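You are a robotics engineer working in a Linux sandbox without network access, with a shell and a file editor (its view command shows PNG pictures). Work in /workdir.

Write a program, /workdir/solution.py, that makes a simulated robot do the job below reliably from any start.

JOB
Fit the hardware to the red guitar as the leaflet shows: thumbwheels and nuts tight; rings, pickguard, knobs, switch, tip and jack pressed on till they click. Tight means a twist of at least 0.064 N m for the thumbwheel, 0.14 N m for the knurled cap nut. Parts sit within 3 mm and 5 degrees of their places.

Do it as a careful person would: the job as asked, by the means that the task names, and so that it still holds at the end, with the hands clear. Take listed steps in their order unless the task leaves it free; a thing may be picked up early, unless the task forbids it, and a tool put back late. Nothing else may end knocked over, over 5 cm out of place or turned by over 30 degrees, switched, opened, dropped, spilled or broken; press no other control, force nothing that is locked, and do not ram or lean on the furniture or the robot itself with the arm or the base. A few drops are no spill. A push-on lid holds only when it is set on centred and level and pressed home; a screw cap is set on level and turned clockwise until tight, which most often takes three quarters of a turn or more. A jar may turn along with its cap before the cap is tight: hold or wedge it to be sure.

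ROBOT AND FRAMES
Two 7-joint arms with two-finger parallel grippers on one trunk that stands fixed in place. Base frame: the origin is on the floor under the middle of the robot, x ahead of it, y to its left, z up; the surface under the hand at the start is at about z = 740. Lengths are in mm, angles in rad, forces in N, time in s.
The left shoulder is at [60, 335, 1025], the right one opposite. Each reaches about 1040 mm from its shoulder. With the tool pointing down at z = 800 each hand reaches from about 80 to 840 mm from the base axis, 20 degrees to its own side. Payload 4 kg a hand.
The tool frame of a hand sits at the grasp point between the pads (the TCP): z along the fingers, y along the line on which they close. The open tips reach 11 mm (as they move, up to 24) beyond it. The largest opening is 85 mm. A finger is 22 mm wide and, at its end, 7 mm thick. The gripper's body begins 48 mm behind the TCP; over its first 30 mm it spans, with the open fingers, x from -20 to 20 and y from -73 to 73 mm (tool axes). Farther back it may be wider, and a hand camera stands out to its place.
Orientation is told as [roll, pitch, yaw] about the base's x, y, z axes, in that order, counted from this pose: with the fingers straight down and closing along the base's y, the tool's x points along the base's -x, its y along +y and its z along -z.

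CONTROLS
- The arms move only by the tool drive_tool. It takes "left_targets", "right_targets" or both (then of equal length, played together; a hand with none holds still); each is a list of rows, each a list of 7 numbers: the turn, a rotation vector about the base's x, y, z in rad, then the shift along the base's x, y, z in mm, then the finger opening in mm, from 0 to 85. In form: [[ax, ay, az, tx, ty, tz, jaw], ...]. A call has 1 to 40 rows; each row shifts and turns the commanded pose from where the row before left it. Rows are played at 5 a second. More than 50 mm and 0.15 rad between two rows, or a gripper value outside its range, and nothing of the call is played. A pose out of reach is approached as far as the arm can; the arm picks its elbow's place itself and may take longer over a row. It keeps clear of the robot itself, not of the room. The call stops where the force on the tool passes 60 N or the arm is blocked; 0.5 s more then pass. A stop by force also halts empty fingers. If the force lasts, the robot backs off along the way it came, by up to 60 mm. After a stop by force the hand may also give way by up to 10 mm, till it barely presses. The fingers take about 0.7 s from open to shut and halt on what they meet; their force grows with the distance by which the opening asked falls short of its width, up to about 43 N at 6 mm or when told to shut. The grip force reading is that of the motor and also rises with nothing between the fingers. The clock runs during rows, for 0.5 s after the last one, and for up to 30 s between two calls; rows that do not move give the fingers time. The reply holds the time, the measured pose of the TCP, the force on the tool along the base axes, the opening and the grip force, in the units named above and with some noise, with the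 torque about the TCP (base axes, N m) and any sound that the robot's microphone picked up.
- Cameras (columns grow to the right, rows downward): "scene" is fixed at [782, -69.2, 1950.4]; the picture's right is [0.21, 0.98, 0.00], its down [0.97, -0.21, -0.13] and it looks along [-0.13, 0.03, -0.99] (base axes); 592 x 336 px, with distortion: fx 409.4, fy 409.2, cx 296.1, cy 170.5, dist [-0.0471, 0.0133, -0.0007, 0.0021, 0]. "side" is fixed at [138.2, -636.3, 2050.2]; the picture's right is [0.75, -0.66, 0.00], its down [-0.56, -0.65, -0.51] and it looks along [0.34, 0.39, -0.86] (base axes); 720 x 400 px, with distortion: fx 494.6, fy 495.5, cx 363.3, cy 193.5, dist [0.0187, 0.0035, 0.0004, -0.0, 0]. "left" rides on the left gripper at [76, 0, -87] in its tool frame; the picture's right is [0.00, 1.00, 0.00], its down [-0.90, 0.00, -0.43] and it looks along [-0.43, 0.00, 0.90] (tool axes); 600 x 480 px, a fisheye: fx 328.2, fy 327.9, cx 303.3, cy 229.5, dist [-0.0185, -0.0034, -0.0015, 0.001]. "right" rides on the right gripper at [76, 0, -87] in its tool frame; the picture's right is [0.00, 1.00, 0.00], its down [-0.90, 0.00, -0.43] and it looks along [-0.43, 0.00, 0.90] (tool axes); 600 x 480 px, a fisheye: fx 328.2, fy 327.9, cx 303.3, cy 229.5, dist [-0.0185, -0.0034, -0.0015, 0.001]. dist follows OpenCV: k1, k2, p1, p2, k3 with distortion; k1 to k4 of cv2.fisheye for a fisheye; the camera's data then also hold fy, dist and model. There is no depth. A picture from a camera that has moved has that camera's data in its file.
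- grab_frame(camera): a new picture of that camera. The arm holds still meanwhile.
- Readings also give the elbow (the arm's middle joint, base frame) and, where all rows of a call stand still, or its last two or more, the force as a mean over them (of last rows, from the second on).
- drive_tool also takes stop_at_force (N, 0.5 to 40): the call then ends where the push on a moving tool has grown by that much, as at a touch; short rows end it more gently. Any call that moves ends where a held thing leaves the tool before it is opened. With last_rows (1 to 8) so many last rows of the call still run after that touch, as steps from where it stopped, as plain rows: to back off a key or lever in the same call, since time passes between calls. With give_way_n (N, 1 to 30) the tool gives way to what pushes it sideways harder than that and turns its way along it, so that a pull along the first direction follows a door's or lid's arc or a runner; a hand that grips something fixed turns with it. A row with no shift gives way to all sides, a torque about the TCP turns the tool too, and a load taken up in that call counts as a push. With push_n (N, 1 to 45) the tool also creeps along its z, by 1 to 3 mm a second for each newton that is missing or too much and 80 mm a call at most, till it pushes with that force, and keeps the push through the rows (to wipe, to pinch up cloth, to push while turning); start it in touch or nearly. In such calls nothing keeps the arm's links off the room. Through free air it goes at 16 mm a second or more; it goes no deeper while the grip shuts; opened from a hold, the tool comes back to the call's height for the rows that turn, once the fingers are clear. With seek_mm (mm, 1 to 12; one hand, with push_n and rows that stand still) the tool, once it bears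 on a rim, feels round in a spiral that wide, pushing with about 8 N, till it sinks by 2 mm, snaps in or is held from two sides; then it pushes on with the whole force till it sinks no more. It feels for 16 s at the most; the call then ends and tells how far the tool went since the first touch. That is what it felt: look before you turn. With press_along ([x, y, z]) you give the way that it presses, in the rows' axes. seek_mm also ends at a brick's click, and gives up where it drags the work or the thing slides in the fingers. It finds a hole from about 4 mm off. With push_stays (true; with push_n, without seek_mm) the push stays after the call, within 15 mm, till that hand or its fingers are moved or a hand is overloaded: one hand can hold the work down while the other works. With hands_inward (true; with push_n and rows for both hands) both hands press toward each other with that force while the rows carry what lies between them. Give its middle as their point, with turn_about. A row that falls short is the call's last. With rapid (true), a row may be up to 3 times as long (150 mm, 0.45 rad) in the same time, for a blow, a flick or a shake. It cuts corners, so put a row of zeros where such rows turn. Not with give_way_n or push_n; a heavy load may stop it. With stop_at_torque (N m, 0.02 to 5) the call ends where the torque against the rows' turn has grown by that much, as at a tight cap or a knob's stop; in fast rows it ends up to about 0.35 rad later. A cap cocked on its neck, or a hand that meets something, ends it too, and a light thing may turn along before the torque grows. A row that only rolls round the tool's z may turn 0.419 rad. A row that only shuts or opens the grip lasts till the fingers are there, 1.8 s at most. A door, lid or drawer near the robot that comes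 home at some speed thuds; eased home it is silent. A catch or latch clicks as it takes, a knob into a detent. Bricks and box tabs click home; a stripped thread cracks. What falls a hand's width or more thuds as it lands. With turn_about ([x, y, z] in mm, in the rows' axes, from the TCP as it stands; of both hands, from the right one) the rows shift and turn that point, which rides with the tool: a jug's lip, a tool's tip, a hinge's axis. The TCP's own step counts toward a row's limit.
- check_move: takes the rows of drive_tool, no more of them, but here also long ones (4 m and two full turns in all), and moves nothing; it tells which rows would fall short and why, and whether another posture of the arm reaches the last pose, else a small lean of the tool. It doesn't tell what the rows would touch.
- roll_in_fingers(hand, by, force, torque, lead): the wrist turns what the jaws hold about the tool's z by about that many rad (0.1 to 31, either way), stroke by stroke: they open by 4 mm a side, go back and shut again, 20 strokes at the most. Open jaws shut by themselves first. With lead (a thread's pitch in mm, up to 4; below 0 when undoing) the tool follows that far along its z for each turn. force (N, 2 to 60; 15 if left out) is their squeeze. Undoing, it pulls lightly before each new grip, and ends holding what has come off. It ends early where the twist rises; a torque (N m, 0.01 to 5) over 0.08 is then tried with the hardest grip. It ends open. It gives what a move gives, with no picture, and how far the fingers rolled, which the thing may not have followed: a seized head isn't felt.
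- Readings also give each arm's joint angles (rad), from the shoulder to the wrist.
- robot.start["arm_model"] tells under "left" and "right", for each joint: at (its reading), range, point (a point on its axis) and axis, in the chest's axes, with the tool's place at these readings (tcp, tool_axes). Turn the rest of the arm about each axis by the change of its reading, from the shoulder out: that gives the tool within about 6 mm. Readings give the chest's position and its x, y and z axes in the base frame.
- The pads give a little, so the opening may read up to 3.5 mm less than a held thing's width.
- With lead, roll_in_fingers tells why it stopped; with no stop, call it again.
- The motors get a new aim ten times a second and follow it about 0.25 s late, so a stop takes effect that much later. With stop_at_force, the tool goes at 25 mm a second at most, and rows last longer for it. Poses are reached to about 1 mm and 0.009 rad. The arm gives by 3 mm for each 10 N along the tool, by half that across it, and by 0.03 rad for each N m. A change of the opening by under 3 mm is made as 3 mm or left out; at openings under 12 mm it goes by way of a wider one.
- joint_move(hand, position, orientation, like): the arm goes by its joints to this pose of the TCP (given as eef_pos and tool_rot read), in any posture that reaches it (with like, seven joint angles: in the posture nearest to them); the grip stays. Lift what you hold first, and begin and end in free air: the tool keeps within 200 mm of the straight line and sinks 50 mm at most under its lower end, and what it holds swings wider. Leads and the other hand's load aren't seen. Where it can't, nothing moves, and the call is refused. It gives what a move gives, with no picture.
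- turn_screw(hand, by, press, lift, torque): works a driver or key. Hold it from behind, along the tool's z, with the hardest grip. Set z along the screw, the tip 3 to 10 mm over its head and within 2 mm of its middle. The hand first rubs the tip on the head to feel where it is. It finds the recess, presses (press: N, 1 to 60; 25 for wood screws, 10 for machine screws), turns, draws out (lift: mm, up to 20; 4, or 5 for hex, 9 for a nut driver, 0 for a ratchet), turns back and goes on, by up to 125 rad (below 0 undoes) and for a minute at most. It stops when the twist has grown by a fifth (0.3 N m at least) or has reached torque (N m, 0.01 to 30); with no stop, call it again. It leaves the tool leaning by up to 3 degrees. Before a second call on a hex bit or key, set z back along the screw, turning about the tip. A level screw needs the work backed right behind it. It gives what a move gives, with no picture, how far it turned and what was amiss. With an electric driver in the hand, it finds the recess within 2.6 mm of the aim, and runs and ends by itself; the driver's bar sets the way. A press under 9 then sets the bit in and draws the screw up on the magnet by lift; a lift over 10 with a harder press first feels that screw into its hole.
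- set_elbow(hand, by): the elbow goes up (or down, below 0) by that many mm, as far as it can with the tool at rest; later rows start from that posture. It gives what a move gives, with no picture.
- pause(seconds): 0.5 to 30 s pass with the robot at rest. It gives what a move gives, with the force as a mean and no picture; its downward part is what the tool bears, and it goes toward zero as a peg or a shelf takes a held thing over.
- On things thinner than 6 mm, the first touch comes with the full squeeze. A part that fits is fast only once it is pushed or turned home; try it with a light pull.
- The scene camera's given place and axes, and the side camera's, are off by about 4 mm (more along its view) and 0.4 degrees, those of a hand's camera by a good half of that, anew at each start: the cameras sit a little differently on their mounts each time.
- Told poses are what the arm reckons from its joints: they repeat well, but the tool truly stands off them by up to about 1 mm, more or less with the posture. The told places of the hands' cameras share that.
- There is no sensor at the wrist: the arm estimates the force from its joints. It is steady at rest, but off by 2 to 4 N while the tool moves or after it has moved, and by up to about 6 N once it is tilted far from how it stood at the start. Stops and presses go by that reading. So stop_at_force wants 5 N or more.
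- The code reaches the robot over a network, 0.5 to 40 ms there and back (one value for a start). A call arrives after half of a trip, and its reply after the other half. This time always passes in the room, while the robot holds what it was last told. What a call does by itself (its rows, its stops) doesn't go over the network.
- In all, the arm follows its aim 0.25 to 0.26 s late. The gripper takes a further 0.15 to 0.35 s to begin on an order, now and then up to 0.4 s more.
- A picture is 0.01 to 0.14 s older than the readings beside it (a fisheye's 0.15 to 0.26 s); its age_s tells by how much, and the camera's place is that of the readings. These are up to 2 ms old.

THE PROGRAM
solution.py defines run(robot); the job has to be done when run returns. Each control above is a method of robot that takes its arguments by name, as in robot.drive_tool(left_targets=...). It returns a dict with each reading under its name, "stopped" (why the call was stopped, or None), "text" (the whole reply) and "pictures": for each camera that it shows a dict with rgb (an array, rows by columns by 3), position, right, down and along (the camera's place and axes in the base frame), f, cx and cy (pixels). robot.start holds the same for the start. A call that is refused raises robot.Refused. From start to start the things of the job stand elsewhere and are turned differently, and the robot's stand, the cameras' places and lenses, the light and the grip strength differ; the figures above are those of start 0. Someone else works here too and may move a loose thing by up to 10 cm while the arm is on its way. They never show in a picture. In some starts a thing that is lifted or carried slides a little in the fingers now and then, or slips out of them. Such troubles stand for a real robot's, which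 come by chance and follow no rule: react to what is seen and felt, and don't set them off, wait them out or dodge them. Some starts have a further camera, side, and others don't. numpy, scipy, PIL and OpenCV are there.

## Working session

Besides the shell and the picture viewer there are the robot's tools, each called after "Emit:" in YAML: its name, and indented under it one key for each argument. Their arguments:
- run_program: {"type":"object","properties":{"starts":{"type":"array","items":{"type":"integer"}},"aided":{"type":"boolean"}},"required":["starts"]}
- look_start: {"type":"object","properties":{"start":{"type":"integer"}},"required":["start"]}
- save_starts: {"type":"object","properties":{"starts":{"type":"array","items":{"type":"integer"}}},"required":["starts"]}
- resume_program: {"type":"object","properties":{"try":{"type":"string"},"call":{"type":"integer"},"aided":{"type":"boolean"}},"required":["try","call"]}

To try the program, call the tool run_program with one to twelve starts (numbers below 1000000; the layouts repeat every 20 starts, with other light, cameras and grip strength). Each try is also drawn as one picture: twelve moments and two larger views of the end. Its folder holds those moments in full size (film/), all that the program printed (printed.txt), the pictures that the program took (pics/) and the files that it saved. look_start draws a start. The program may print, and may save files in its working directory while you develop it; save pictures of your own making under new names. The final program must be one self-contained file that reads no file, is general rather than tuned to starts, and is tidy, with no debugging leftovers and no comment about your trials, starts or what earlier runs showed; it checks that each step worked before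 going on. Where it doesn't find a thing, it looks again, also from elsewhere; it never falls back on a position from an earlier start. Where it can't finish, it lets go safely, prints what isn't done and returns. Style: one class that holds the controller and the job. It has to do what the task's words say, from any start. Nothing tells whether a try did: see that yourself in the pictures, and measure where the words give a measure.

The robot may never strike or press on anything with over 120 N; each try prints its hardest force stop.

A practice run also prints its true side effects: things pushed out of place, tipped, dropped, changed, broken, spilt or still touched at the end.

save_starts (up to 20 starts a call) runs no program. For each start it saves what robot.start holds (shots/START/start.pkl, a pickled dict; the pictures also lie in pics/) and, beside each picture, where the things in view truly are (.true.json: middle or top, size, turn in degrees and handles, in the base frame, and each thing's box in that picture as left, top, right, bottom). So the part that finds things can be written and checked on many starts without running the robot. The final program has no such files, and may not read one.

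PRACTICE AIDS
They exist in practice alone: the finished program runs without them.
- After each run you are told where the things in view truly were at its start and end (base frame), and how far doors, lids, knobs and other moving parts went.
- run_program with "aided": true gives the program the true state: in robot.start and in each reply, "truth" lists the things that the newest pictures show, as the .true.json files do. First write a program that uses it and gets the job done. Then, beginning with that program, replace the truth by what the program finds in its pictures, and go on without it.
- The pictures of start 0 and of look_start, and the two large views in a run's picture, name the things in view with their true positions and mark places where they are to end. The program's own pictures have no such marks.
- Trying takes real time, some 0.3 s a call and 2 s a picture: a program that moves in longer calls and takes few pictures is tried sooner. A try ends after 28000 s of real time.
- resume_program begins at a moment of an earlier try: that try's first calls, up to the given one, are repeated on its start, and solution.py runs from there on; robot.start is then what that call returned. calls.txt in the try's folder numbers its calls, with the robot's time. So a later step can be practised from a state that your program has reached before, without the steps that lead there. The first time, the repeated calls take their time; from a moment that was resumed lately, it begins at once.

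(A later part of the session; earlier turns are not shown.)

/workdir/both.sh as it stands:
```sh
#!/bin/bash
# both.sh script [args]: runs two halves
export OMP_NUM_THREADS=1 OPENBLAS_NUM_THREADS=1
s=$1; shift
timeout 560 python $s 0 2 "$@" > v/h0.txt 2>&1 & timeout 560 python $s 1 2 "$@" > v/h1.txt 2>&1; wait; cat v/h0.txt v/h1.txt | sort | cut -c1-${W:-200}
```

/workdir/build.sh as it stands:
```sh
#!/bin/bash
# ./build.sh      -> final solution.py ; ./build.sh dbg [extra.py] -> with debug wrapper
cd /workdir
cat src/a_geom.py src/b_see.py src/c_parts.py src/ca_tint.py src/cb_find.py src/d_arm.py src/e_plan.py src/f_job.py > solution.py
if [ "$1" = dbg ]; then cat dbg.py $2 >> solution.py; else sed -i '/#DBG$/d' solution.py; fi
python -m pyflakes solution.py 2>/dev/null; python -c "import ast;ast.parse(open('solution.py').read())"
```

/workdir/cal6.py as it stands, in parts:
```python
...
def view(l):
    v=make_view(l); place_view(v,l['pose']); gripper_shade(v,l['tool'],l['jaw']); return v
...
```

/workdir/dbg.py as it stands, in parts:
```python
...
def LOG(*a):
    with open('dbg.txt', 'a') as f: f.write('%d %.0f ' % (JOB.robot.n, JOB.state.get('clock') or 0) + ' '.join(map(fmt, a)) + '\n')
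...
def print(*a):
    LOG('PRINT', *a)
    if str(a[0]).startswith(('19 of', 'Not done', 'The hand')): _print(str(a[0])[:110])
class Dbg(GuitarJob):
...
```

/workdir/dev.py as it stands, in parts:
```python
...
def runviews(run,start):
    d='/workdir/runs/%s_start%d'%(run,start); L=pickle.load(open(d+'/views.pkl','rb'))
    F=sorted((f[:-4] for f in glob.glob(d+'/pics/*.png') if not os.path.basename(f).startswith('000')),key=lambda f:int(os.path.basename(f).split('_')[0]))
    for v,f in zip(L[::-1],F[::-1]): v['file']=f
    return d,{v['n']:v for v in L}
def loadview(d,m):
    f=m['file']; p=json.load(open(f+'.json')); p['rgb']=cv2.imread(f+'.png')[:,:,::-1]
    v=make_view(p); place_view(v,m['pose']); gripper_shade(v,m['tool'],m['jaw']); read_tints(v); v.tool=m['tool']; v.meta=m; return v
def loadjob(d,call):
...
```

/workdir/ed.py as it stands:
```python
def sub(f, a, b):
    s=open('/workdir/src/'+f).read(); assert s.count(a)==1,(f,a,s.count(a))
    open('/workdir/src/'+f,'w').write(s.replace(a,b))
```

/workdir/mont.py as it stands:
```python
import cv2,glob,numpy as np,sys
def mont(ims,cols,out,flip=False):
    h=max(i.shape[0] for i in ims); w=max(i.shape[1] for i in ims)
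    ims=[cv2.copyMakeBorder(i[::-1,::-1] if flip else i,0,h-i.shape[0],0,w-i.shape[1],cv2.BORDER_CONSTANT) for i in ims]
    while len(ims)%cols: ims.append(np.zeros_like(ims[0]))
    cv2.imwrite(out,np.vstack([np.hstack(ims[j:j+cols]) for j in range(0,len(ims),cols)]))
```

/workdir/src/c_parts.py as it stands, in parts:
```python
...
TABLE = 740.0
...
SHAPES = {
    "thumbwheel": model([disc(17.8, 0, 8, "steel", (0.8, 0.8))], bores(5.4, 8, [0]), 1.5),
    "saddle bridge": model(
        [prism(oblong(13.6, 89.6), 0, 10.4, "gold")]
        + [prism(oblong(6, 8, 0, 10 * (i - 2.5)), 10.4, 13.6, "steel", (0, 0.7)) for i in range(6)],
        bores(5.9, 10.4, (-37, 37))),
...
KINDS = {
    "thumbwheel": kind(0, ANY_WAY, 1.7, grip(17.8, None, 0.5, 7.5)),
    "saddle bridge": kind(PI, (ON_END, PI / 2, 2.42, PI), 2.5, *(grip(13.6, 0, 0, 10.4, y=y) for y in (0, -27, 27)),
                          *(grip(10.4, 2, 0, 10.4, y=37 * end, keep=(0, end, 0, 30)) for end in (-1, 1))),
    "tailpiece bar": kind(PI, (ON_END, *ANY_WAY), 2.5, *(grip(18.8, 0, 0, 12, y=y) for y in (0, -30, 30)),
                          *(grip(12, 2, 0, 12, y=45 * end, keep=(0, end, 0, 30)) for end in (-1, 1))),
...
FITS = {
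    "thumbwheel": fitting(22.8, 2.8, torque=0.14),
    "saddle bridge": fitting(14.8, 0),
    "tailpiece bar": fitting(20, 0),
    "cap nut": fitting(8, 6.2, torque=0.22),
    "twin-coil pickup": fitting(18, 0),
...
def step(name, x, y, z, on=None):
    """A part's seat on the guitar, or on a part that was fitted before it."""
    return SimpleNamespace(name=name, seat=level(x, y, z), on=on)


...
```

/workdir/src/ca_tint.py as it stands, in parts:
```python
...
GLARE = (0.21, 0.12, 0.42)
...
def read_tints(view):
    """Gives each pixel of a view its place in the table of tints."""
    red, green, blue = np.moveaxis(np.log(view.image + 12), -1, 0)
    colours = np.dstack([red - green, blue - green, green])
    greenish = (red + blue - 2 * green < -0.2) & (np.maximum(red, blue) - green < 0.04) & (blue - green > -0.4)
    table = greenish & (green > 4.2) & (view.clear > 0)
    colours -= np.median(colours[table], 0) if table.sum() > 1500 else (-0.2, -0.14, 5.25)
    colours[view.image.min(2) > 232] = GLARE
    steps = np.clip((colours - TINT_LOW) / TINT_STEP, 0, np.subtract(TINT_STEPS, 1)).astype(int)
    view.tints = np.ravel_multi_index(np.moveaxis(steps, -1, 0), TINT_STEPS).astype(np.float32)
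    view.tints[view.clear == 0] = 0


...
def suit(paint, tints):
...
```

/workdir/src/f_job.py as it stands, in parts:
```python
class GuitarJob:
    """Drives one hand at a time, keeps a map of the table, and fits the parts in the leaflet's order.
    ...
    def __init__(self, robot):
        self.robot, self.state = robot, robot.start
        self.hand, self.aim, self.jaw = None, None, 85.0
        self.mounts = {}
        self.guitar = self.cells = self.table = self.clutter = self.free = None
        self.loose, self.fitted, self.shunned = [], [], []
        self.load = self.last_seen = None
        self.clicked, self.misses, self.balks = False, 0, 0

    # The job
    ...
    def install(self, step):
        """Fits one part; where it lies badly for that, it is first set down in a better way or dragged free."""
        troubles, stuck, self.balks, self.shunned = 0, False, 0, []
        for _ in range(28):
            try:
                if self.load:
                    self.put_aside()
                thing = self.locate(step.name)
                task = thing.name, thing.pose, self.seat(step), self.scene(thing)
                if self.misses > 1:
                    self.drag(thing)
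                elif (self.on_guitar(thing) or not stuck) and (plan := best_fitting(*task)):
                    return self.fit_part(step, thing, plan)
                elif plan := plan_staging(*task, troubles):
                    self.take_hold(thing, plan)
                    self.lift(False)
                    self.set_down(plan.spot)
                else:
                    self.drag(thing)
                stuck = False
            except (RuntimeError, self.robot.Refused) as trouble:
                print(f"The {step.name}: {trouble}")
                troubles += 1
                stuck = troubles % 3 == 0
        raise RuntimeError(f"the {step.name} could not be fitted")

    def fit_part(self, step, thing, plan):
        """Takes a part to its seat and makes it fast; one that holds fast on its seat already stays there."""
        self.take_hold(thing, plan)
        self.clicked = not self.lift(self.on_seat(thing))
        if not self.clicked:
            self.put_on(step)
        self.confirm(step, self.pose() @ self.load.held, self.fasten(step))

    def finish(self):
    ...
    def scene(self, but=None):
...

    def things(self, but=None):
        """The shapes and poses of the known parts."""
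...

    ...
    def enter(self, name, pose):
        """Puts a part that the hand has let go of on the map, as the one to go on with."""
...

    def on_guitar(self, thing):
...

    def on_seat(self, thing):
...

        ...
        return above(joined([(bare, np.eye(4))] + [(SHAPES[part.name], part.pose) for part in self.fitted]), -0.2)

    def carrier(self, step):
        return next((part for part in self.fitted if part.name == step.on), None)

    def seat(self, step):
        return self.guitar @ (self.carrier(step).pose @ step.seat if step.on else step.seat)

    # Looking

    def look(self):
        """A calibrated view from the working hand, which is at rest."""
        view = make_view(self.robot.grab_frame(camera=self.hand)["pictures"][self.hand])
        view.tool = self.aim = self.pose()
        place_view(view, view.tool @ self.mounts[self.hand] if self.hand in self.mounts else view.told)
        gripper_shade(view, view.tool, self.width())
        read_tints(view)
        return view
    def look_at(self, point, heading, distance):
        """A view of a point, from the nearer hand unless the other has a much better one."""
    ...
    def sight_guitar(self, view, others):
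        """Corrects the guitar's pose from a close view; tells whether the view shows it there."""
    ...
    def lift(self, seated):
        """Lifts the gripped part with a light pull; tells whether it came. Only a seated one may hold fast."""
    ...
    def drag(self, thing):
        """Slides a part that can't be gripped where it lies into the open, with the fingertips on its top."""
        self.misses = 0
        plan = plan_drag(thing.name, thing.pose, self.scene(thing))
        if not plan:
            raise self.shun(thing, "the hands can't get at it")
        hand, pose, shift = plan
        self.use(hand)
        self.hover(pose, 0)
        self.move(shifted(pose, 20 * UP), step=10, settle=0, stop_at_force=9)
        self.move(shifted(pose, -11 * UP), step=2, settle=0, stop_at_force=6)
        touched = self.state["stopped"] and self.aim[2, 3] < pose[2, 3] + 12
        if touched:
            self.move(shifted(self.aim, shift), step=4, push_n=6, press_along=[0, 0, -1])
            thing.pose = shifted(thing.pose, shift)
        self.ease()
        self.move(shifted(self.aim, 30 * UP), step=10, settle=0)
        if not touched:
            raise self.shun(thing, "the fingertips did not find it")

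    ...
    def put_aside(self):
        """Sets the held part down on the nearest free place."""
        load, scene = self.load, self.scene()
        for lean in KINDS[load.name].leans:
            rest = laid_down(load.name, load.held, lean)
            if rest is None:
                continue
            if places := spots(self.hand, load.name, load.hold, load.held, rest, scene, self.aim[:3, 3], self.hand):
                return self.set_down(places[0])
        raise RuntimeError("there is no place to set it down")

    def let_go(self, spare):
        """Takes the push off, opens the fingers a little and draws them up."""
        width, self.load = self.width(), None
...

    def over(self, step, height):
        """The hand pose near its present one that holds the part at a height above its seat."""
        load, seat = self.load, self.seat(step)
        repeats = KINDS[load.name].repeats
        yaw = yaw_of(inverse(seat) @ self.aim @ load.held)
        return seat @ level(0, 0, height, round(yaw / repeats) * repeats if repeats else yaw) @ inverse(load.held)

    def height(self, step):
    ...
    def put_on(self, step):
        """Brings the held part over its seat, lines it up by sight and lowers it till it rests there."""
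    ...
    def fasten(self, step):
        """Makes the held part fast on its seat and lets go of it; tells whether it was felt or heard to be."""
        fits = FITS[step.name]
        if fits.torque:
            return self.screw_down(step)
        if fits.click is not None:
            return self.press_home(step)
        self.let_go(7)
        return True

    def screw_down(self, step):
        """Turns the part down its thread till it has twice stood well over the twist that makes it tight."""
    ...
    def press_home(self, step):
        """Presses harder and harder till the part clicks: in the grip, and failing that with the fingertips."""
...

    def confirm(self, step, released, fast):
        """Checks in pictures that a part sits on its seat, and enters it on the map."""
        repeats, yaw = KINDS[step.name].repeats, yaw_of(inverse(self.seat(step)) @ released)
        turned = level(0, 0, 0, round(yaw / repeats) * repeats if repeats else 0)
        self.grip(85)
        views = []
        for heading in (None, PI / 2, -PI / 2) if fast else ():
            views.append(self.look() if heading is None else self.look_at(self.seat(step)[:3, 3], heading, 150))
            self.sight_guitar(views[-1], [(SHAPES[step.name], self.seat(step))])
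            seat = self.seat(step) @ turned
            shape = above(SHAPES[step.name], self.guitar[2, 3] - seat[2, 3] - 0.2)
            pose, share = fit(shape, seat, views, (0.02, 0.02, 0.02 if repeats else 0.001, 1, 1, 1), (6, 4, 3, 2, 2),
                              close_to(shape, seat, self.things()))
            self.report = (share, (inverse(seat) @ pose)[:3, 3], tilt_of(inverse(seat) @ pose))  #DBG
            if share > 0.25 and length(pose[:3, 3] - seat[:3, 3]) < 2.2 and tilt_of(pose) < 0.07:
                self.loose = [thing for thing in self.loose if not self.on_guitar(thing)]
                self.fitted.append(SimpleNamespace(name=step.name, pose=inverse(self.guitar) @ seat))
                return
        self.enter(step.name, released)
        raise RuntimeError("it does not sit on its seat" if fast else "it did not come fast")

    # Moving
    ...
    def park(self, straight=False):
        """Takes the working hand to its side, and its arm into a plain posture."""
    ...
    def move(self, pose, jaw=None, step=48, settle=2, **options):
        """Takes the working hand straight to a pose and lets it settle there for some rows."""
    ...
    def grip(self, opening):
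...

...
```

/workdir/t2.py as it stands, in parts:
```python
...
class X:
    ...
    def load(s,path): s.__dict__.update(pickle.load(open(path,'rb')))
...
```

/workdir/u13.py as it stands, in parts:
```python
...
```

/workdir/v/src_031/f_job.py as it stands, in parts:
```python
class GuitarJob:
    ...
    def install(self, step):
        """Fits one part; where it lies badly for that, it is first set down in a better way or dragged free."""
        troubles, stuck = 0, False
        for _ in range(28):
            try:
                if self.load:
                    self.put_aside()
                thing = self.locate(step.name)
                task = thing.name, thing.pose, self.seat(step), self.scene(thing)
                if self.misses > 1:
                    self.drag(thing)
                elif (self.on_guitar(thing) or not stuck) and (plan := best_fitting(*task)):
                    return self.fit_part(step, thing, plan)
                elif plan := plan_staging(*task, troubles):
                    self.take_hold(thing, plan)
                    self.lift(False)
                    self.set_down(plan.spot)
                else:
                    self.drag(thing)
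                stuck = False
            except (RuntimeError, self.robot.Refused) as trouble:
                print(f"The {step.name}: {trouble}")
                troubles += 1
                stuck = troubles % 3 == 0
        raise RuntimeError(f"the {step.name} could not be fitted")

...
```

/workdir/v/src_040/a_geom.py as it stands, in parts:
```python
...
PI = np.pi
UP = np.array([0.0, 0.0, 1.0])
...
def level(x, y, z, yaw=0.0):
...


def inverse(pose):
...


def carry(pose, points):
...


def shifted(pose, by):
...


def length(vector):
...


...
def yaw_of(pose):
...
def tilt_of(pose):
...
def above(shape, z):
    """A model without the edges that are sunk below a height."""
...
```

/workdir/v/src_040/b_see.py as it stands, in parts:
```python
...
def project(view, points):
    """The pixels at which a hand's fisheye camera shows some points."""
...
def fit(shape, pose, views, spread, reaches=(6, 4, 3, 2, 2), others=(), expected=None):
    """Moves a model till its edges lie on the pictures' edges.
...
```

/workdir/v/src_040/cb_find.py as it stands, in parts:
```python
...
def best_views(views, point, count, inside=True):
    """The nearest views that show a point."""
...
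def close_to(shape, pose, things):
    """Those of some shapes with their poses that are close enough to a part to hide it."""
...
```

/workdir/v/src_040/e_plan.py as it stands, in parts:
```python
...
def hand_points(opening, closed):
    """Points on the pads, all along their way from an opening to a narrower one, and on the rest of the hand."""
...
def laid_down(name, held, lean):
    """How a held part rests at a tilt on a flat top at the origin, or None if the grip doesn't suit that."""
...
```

```bash
cd /workdir && python - <<'E'
from ed import sub
sub('f_job.py','''        self.clicked, self.misses, self.balks = False, 0, 0
''','''        self.fast, self.misses, self.balks = False, 0, 0
''')
sub('f_job.py','''        troubles, stuck, self.balks, self.shunned = 0, False, 0, []
''','''        troubles, stuck = 0, False
        self.fast, self.balks, self.shunned = False, 0, []
''')
sub('f_job.py','''                if self.misses > 1:
                    self.drag(thing)
''','''                if self.fast and self.on_seat(thing):
                    return self.accept(step, thing.pose)
                if self.misses > 1:
                    self.drag(thing)
''')
sub('f_job.py','''        self.clicked = not self.lift(self.on_seat(thing))
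        if not self.clicked:
            self.put_on(step)
        self.confirm(step, self.pose() @ self.load.held, self.fasten(step))
''','''        self.fast = not self.lift(self.on_seat(thing))
        if not self.fast:
            self.put_on(step)
        self.confirm(step, self.pose() @ self.load.held, self.fasten(step))
''')
sub('f_job.py','''        try:
            if self.load:
                self.put_aside()
            self.park()
''','''        try:
            if self.load:
                with suppress(RuntimeError):
                    self.put_aside()
            if self.load:
                self.move(shifted(self.aim, (TABLE - self.aim[2, 3]) * UP), step=5, settle=0, stop_at_force=6)
                self.let_go(10)
            self.park()
''')
sub('f_job.py','''        load, scene = self.load, self.scene()
        for lean in KINDS[load.name].leans:
            rest = laid_down(load.name, load.held, lean)
            if rest is None:
                continue
''','''        load, scene = self.load, self.scene()
        fingers = carry(inverse(load.held), hand_points(round(load.hold.width + 10), round(load.hold.width))[0])
        for lean in KINDS[load.name].leans:
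            rest = laid_down(load.name, load.held, lean)
            if rest is None:
                continue
            rest = shifted(rest, max(1.2 - carry(rest, fingers)[:, 2].min(), 0) * UP)
''')
sub('f_job.py','''        self.move(shifted(self.aim, 30 * UP), step=10, settle=0)
        return stops == 2
''','''        self.fast = stops == 2
        self.move(shifted(self.aim, 30 * UP), step=10, settle=0)
''')
sub('f_job.py','''        """Makes the held part fast on its seat and lets go of it; tells whether it was felt or heard to be."""
        fits = FITS[step.name]
        if fits.torque:
            return self.screw_down(step)
        if fits.click is not None:
            return self.press_home(step)
        self.let_go(7)
        return True
''','''        """Lets go of the held part on its seat; tells whether it was felt or heard to come fast, if it has to."""
        fits = FITS[step.name]
        if fits.torque:
            self.screw_down(step)
        elif fits.click is not None:
            self.press_home(step)
        else:
            self.let_go(7)
            return True
        return self.fast
''')
s=open('src/f_job.py').read()
s=s.replace('''            self.move(shifted(self.aim, 30 * UP), step=10, settle=0)
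        return self.clicked
''','''            self.move(shifted(self.aim, 30 * UP), step=10, settle=0)
''').replace('self.clicked','self.fast')
open('src/f_job.py','w').write(s)
sub('f_job.py','''    def confirm(self, step, released, fast):
        """Checks in pictures that a part sits on its seat, and enters it on the map."""
        repeats, yaw = KINDS[step.name].repeats, yaw_of(inverse(self.seat(step)) @ released)
        turned = level(0, 0, 0, round(yaw / repeats) * repeats if repeats else 0)
        self.grip(85)
        views = []
        for heading in (None, PI / 2, -PI / 2) if fast else ():
            views.append(self.look() if heading is None else self.look_at(self.seat(step)[:3, 3], heading, 150))
            self.sight_guitar(views[-1], [(SHAPES[step.name], self.seat(step))])
            seat = self.seat(step) @ turned
            shape = above(SHAPES[step.name], self.guitar[2, 3] - seat[2, 3] - 0.2)
            pose, share = fit(shape, seat, views, (0.02, 0.02, 0.02 if repeats else 0.001, 1, 1, 1), (6, 4, 3, 2, 2),
                              close_to(shape, seat, self.things()))
            self.report = (share, (inverse(seat) @ pose)[:3, 3], tilt_of(inverse(seat) @ pose))  #DBG
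            if share > 0.25 and length(pose[:3, 3] - seat[:3, 3]) < 2.2 and tilt_of(pose) < 0.07:
                self.loose = [thing for thing in self.loose if not self.on_guitar(thing)]
                self.fitted.append(SimpleNamespace(name=step.name, pose=inverse(self.guitar) @ seat))
                return
        self.enter(step.name, released)
        raise RuntimeError("it does not sit on its seat" if fast else "it did not come fast")
''','''    def confirm(self, step, released, secure):
        """Checks in pictures that a part which seems secure sits on its seat."""
        spin, views = 0.02 if KINDS[step.name].repeats else 0.001, []
        self.grip(85)
        for heading in (None, PI / 2, -PI / 2) if secure else ():
            views.append(self.look() if heading is None else self.look_at(self.seat(step)[:3, 3], heading, 150))
            self.sight_guitar(views[-1], [(SHAPES[step.name], self.seat(step))])
            seat = self.seated(step, released)
            shape = above(SHAPES[step.name], self.guitar[2, 3] - seat[2, 3] - 0.2)
            pose, share = fit(shape, seat, views, (0.02, 0.02, spin, 1, 1, 1), (6, 4, 3, 2, 2),
                              close_to(shape, seat, self.things()))
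            self.report = (share, (inverse(seat) @ pose)[:3, 3], tilt_of(inverse(seat) @ pose))  #DBG
            if share > 0.25 and length(pose[:3, 3] - seat[:3, 3]) < 2.2 and tilt_of(pose) < 0.07:
                return self.accept(step, released)
        self.enter(step.name, released)
        raise RuntimeError("it does not sit on its seat" if secure else "it did not come fast")

    def accept(self, step, pose):
        """Puts a part on the map as fitted."""
        self.loose = [thing for thing in self.loose if not self.on_guitar(thing)]
        self.fitted.append(SimpleNamespace(name=step.name, pose=inverse(self.guitar) @ self.seated(step, pose)))
''')
sub('f_job.py','''        load, seat = self.load, self.seat(step)
        repeats = KINDS[load.name].repeats
        yaw = yaw_of(inverse(seat) @ self.aim @ load.held)
        return seat @ level(0, 0, height, round(yaw / repeats) * repeats if repeats else yaw) @ inverse(load.held)
''','''        return self.seated(step, self.aim @ self.load.held) @ level(0, 0, height) @ inverse(self.load.held)
''')
sub('f_job.py','''    # Looking
''','''    def seated(self, step, pose):
        """A part's pose on its seat, turned the way that is nearest to another pose."""
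        repeats, yaw = KINDS[step.name].repeats, yaw_of(inverse(self.seat(step)) @ pose)
        return self.seat(step) @ level(0, 0, 0, round(yaw / repeats) * repeats if repeats else yaw)

    # Looking
''')
E
grep -n "fast" src/f_job.py; grep -n "carrier\|\.pose @ step.seat" src/*.py
```

```text
15:        self.fast, self.misses, self.balks = False, 0, 0
32:        self.fast, self.balks, self.shunned = False, 0, []
39:                if self.fast and self.on_seat(thing):
59:        """Takes a part to its seat and makes it fast; one that holds fast on its seat already stays there."""
61:        self.fast = not self.lift(self.on_seat(thing))
62:        if not self.fast:
64:        self.confirm(step, self.pose() @ self.load.held, self.fasten(step))
371:        """Lifts the gripped part with a light pull; tells whether it came. Only a seated one may hold fast."""
487:    def fasten(self, step):
488:        """Lets go of the held part on its seat; tells whether it was felt or heard to come fast, if it has to."""
497:        return self.fast
516:        self.fast = stops == 2
522:            if not self.fast:
525:        if not self.fast:
532:                if not self.fast:
552:        raise RuntimeError("it does not sit on its seat" if secure else "it did not come fast")
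576:        self.fast |= any(sound in str(reply.get("heard")) for sound in ("snap", "click"))
src/f_job.py:131:    def carrier(self, step):
src/f_job.py:135:        return self.guitar @ (self.carrier(step).pose @ step.seat if step.on else step.seat)
src/f_job.py:480:            part = self.carrier(step)
```

```bash
cd /workdir && cat > m3.py <<'E'
import sys
from dev import *
run,start=sys.argv[1],int(sys.argv[2]); P=np.array(list(map(float,sys.argv[3:6])))
d,V=runviews(run,start)
ms=[m for m in V.values() if m['n']<=42 and m['hand']=='left']
views=[loadview(d,m) for m in ms]
views=best_views(views,P,2)
ims=[]
for v in views:
    t=v.tints.astype(int)
    im=v.image[:,:,::-1].clip(0,255).astype(np.uint8)
    m=np.dstack([suit('cream',t),suit('table',t),suit('wood',t)])*255
    ims.append(np.hstack([im,m.astype(np.uint8)]))
    u=project(v,P[None])[0].astype(int); print(u,v.image[u[1],u[0]])
    red, green, blue = np.moveaxis(np.log(v.image + 12), -1, 0)
    greenish = (red + blue - 2 * green < -0.2) & (np.maximum(red, blue) - green < 0.04) & (blue - green > -0.4)
    table = greenish & (green > 4.2) & (v.clear > 0); print('table',np.median(v.image[table],0),table.sum())
    print('wood',np.median(v.image[suit('wood',t)>.7],0))
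cv2.imwrite('v/a.png',np.vstack(ims))
E
python m3.py 043 1086 749 342 759
```

```text
[387 124] [195.88788 137.88698  99.84689]
table [165.586   167.92014 132.97774] 90245
wood [194.65161 133.1546   92.91153]
[171 127] [207.68434 146.31052 105.92766]
table [183.0897  185.69261 147.5591 ] 98543
wood [213.25114 145.68721 101.00774]
```

View /workdir/v/a.png

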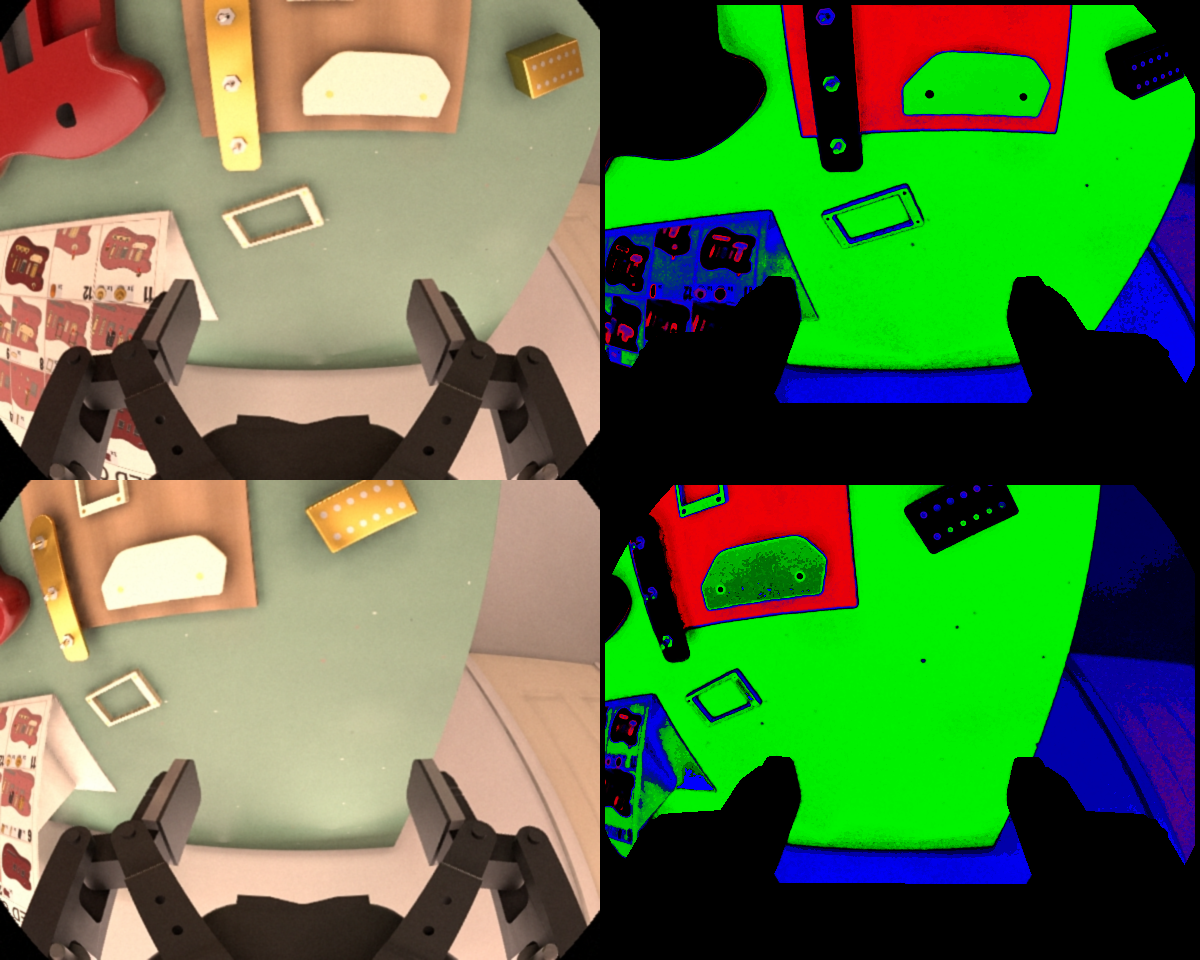

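```bash
cd /workdir && cat > m4.py <<'E'
from dev import *
d,V=runviews('043',1086)
ms=[m for m in V.values() if m['n']<=42 and m['hand']=='left']
views=best_views([loadview(d,m) for m in ms],np.array([749,342,759.]),2)
for v,(x,y) in zip(views,((375,80),(165,90))):
    print(v.image[y-10:y+10,x-30:x+30].reshape(-1,3).mean(0),v.image[y-10:y+10,x-30:x+30].reshape(-1,3).std(0),np.percentile(v.image[v.clear>0],(99,99.9),axis=0))
import glob
# top levels per camera
R=[]
for f in sorted(glob.glob('shots/10*/pics/*_left.png'))[:100]:
    im=cv2.GaussianBlur(cv2.imread(f)[:,:,::-1].astype(np.float32),(0,0),.6); R.append(np.percentile(im.reshape(-1,3),99.9,axis=0))
R=np.array(R); print(np.percentile(R,(0,5,25,50,75,95,100),axis=0).round())
E
python m4.py; cat u11.py | head -30; ls v/*.npy
```

```text
[254.19656 248.2252  207.12274] [0.7977202 1.4249583 1.470933 ] [[254.97216797 250.77681137 209.20456619]
 [254.99990845 253.875213   217.97153682]]
[254.3461  254.31627 226.63792] [0.6857959  0.69411683 1.6610283 ] [[254.96446228 254.82042297 228.25290009]
 [254.99913025 254.99697876 236.58390125]]
[[172. 159. 133.]
 [227. 227. 204.]
 [247. 244. 225.]
 [255. 255. 238.]
 [255. 255. 255.]
 [255. 255. 255.]
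 [255. 255. 255.]]
"""replay of the first inspection of each step; compares with the log. usage: u11.py k K run [regex]"""
from dev import *
import sys,re,time
cv2.setNumThreads(1)
k,K=int(sys.argv[1]),int(sys.argv[2]); R=[]
for d in sorted(glob.glob('/workdir/runs/%s_start*'%sys.argv[3]))[k::K]:
    L=open(d+'/dbg.txt').read().split('\n'); s=int(d.split('start')[1]); _,V=runviews(sys.argv[3],s)
    for i,l in enumerate(L):
        if '== STEP' not in l: continue
        nxt=next((m for m in L[i+1:i+4] if 'joint_move' not in m),'')
        m=re.search(r'^(\d+) \d+  inspect (.*?) \[(.*?)\] .*? -> (.*?) \[(.*?)\] y(\S+) t(\d+) s(\S+)',nxt)
        if not m or not os.path.exists(d+'/state%s.pkl'%l.split()[0]): continue
        if len(sys.argv)>4 and not re.search(sys.argv[4],'%d/%s %s'%(s,m[1],m[2])): continue
        J=loadjob(d,int(l.split()[0])); p=np.array(m[3].split(),float)
        for t in J.loose: t.first=getattr(t,'first',False)
        t=min(J.loose,key=lambda t:length(middle_of(t)-p))
        views=[loadview(d,V[n]) for n in sorted(V) if n<=int(m[1])][-2:] if 0 else [loadview(d,V[n]) for n in [n for n in sorted(V) if n<=int(m[1])][-2:]]
        it=iter(views); J.look_at=lambda *a: next(it)
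        t0=time.time(); r=J.inspect(t); dt=time.time()-t0
        e=length(middle_of(r)-np.array(m[5].split(),float)) if r else 99
        dy=abs(wrap((np.radians(float(m[6]))-yaw_of(r.pose))*(2 if KINDS[r.name].repeats==PI else 1)))/(2 if KINDS[r.name].repeats==PI else 1) if r and KINDS[r.name].repeats else 0
        R.append((e,dt,r.sure/float(m[8]) if r else 0))
        if not r or r.name!=m[4] or e>0.8 or abs(np.degrees(tilt_of(r.pose))-int(m[7]))>4 or dy>0.04 or r.sure<0.75*float(m[8]):
            print(s,m[1],m[4],m[5],'y',m[6],'t',m[7],'s',m[8],'->',r and '%s e%.1f y%.0f t%.0f s%.2f'%(r.name,e,np.degrees(yaw_of(r.pose)),np.degrees(tilt_of(r.pose)),r.sure),r and np.round(r.terms,2),flush=True)
R=np.array(R); print('z',len(R),np.median(R,0).round(2),R.max(0).round(1))
v/camstat.npy
```

```bash
cd /workdir && python - <<'E'
from ed import sub
sub('ca_tint.py','''    colours[view.image.min(2) > 232] = GLARE
''','''    clipped = view.image[..., 0] > 250
    colours[clipped, 0] = np.maximum(colours[clipped, 0], GLARE[0])
    colours[view.image.min(2) > 232] = GLARE
''')
E
W=260 ./both.sh u13.py 043
```

```text
1003 18s miss {} extra {} | was {} {} changed []
1008 16s miss {'switch': 1, 'switch tip': 1} extra {'cap nut': 1, 'jack': 1} | was {'switch': 1, 'switch tip': 1} {'cap nut': 1, 'jack': 1} changed []
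1010 15s miss {} extra {'saddle bridge': 1} | was {} {'saddle bridge': 1} changed []
1011 12s miss {} extra {} | was {} {} changed []
1027 17s miss {} extra {} | was {} {} changed []
1050 14s miss {'pickup ring': 1} extra {} | was {'pickup ring': 1} {} changed []
1058 14s miss {} extra {} | was {} {} changed []
1073 14s miss {} extra {} | was {} {} changed []
1086 12s miss {} extra {} | was {'slim pickup': 1, 'pickup ring': 1, 'pickguard': 1} {} changed [('pickguard', 0.77, 1), ('pickup ring', 0.67, 1), ('slim pickup', 0.71, 1)]
232 14s miss {} extra {} | was {} {} changed []
234 14s miss {} extra {} | was {} {} changed []
235 14s miss {} extra {'tailpiece bar': 1} | was {} {'tailpiece bar': 1} changed []
```

```bash
cd /workdir && W=260 ./both.sh u13.py 030; ./both.sh u11.py 043
```

```text
200 13s miss {} extra {} | was {} {} changed []
201 16s miss {} extra {'tailpiece bar': 1} | was {} {'tailpiece bar': 1} changed []
202 14s miss {} extra {} | was {} {} changed []
203 16s miss {'pickup ring': 1} extra {'slim pickup': 1} | was {'pickup ring': 1} {'slim pickup': 1} changed [('slim pickup', 0.17, 91)]
204 12s miss {} extra {} | was {} {} changed []
205 15s miss {} extra {} | was {} {} changed []
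206 14s miss {} extra {} | was {} {} changed []
207 14s miss {} extra {} | was {} {} changed []
208 17s miss {} extra {} | was {} {} changed []
209 13s miss {} extra {} | was {} {} changed []
210 17s miss {} extra {} | was {} {} changed []
211 14s miss {} extra {} | was {} {} changed []
z 85 [0.05 0.18 1.  ] [0.1 4.4 2.2]
z 90 [0.05 0.17 1.  ] [0.1 4.9 3.6]
```

```bash
cd /workdir; cat > m5.py <<'E'
import sys
from dev import *
run,start,hand=sys.argv[1],int(sys.argv[2]),sys.argv[3]
d,V=runviews(run,start)
ms=[m for m in V.values() if m['n']<=44 and m['hand']==hand][-6:]
ims=[]
for m in ms[::3]:
    v=loadview(d,m)
    t=v.tints.astype(int)
    im=v.image[:,:,::-1].clip(0,255).astype(np.uint8)
    mm=np.dstack([suit('thing',t),suit('table',t),suit('wood',t)])*255
    ims.append(np.hstack([im,mm.astype(np.uint8)]))
    red, green, blue = np.moveaxis(np.log(v.image + 12), -1, 0)
    greenish = (red + blue - 2 * green < -0.2) & (np.maximum(red, blue) - green < 0.04) & (blue - green > -0.4)
    table = greenish & (green > 4.2) & (v.clear > 0); print('table',np.median(v.image[table],0),table.sum())
cv2.imwrite('v/a.png',np.vstack(ims))
E
python m5.py 031 137 right; python -c "
import numpy as np; a=np.load('v/camstat.npy'); print(a.shape); print(np.percentile(a,(0,1,5,50,95,98,99,100),axis=0).round(2))"; cat cs1.py | head -30
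```

```text
table [196.10083 248.11238 218.1848 ] 22002
table [196.56848 249.60039 223.41086] 37567
(432, 9)
[[ 0.000000e+00  0.000000e+00  2.361300e+04 -3.000000e-01 -2.500000e-01
   4.650000e+00 -1.000000e-01 -1.400000e-01  3.450000e+00]
 [ 2.000000e+00  0.000000e+00  4.538362e+04 -2.800000e-01 -2.300000e-01
   4.940000e+00 -6.000000e-02 -1.200000e-01  3.550000e+00]
 [ 1.055000e+01  0.000000e+00  4.997390e+04 -2.500000e-01 -2.100000e-01
   4.990000e+00 -3.000000e-02 -1.000000e-01  3.620000e+00]
 [ 2.275000e+02  5.000000e-01  6.786950e+04 -2.000000e-01 -1.500000e-01
   5.190000e+00  2.000000e-02 -5.000000e-02  3.830000e+00]
 [ 1.088450e+03  1.000000e+00  8.987925e+04 -1.500000e-01 -1.000000e-01
   5.370000e+00  7.000000e-02  0.000000e+00  4.070000e+00]
 [ 1.095000e+03  1.000000e+00  9.201334e+04 -1.300000e-01 -9.000000e-02
   5.400000e+00  8.000000e-02  2.000000e-02  4.110000e+00]
 [ 1.097000e+03  1.000000e+00  9.446228e+04 -1.300000e-01 -8.000000e-02
   5.420000e+00  9.000000e-02  3.000000e-02  4.130000e+00]
 [ 1.099000e+03  1.000000e+00  9.928200e+04 -2.000000e-02 -4.000000e-02
   5.490000e+00  2.100000e-01  7.000000e-02  4.200000e+00]]
import cv2,numpy as np,glob,re,pickle
seen={}
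for f in glob.glob('shots/*/pics/*_left.png')+glob.glob('shots/*/pics/*_right.png')+glob.glob('runs/*/pics/000_left.png')+glob.glob('runs/*/pics/000_right.png'):
    s=int(re.search(r'(?:shots/|start)(\d+)/',f).group(1)); seen[s,'left' in f]=f
R=[]
for (s,l),f in sorted(seen.items()):
    im=cv2.GaussianBlur(cv2.imread(f)[...,::-1].astype(np.float32),(0,0),1.5)
    r,g,b=np.moveaxis(np.log(im+12),-1,0); C=np.dstack([r-g,b-g,g])
    grip=np.median(C[440:475,230:370].reshape(-1,3),0)
    d=C[...,:2]-grip[:2]*1.2
    m=(d[...,0]<-0.1)&(d[...,1]<-0.05)&(g>4.3)
    t=np.median(C[m],0) if m.sum()>500 else np.full(3,np.nan)
    R.append([s,l,m.sum(),*t,*grip])
R=np.array(R); np.save('v/camstat.npy',R); np.set_printoptions(precision=3,suppress=True,linewidth=200)
print(len(R)); X=np.c_[R[:,2:],R[:,3]+R[:,4],R[:,3]-R[:,4],R[:,3:5]-1.2*R[:,6:8]]
for q in (0,1,5,50,95,99,100): print(q,np.nanpercentile(X,q,axis=0))
print(np.nanstd(X,0))
print(R[np.argsort(-R[:,3])[:8]])
print(R[np.argsort(-R[:,4])[:8]])
print(R[np.argsort(-R[:,5])[:8]])
print(R[np.argsort(R[:,5])[:5]])
```

View /workdir/v/a.png

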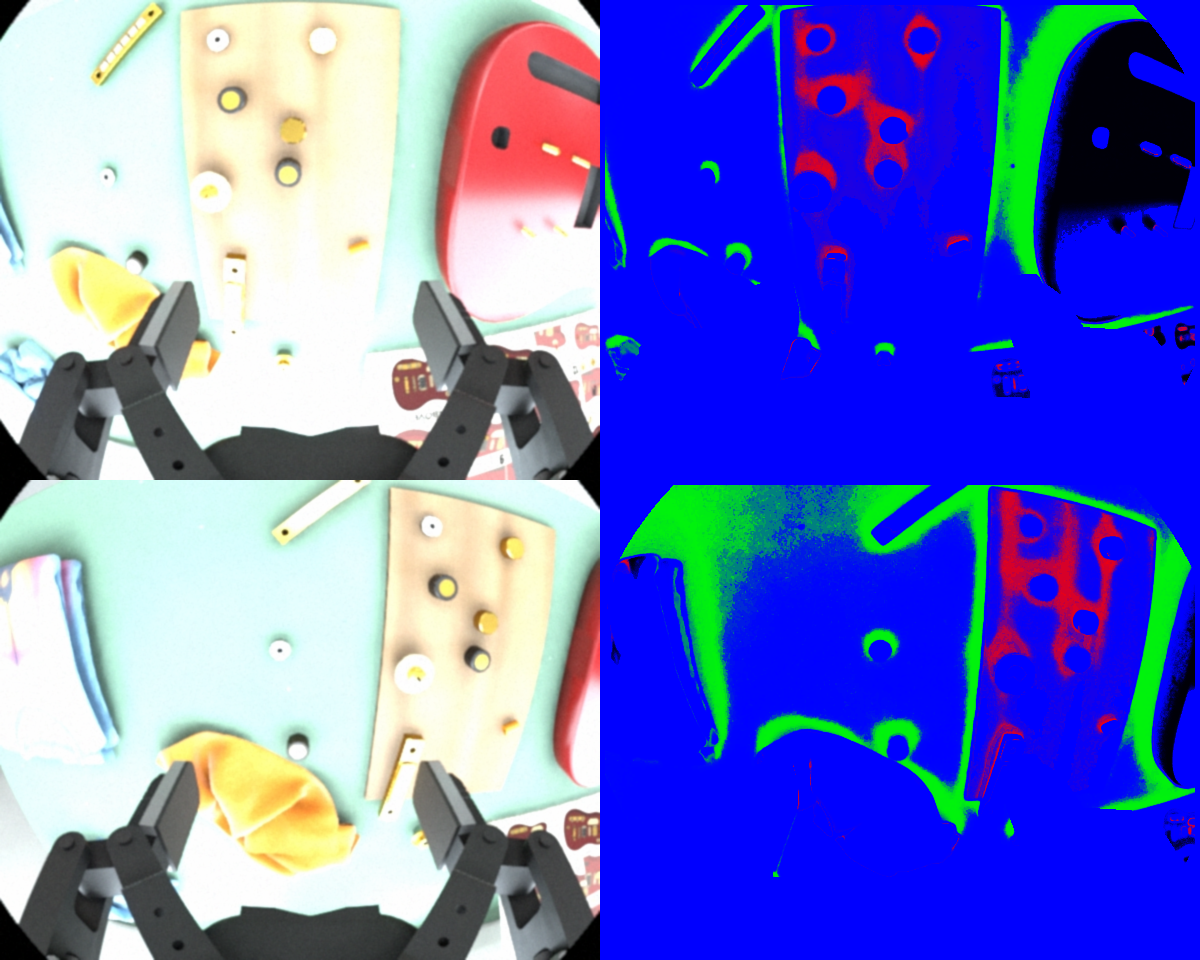

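```bash
cd /workdir && cat > m6.py <<'E'
from dev import *
J=loadjob('runs/043_start1008',411)
J.set_down=lambda p: print('set down at',p[:3,3].round(1),np.degrees(tilt_of(p)))
J.put_aside()
E
python m6.py
cat > x7.py <<'E'


# test of the recovery: the first press of some parts is left out, or the pictures after its click are taken to doubt it
CAP = 5000
def fasten(s, step):
    k = len(s.fitted)
    if k not in s.dropped and (FITS[step.name].click is not None or FITS[step.name].torque):
        s.dropped.add(k); mode = (int(abs(s.guitar[0, 3]) * 10) // 7 + k) % 3
        if mode == 0:
            LOG('PRINT TEST no press'); s.let_go(7); return False
        if mode == 1:
            GuitarJob.fasten(s, step); LOG('PRINT TEST doubted'); return False
    return GuitarJob.fasten(s, step)
Dbg.fasten = fasten
E
./build.sh dbg x7.py; awk 'length>120' src/*.py | grep -v DBG
```

```text
set down at [629.2 -97.9 742.4] 0.0
```

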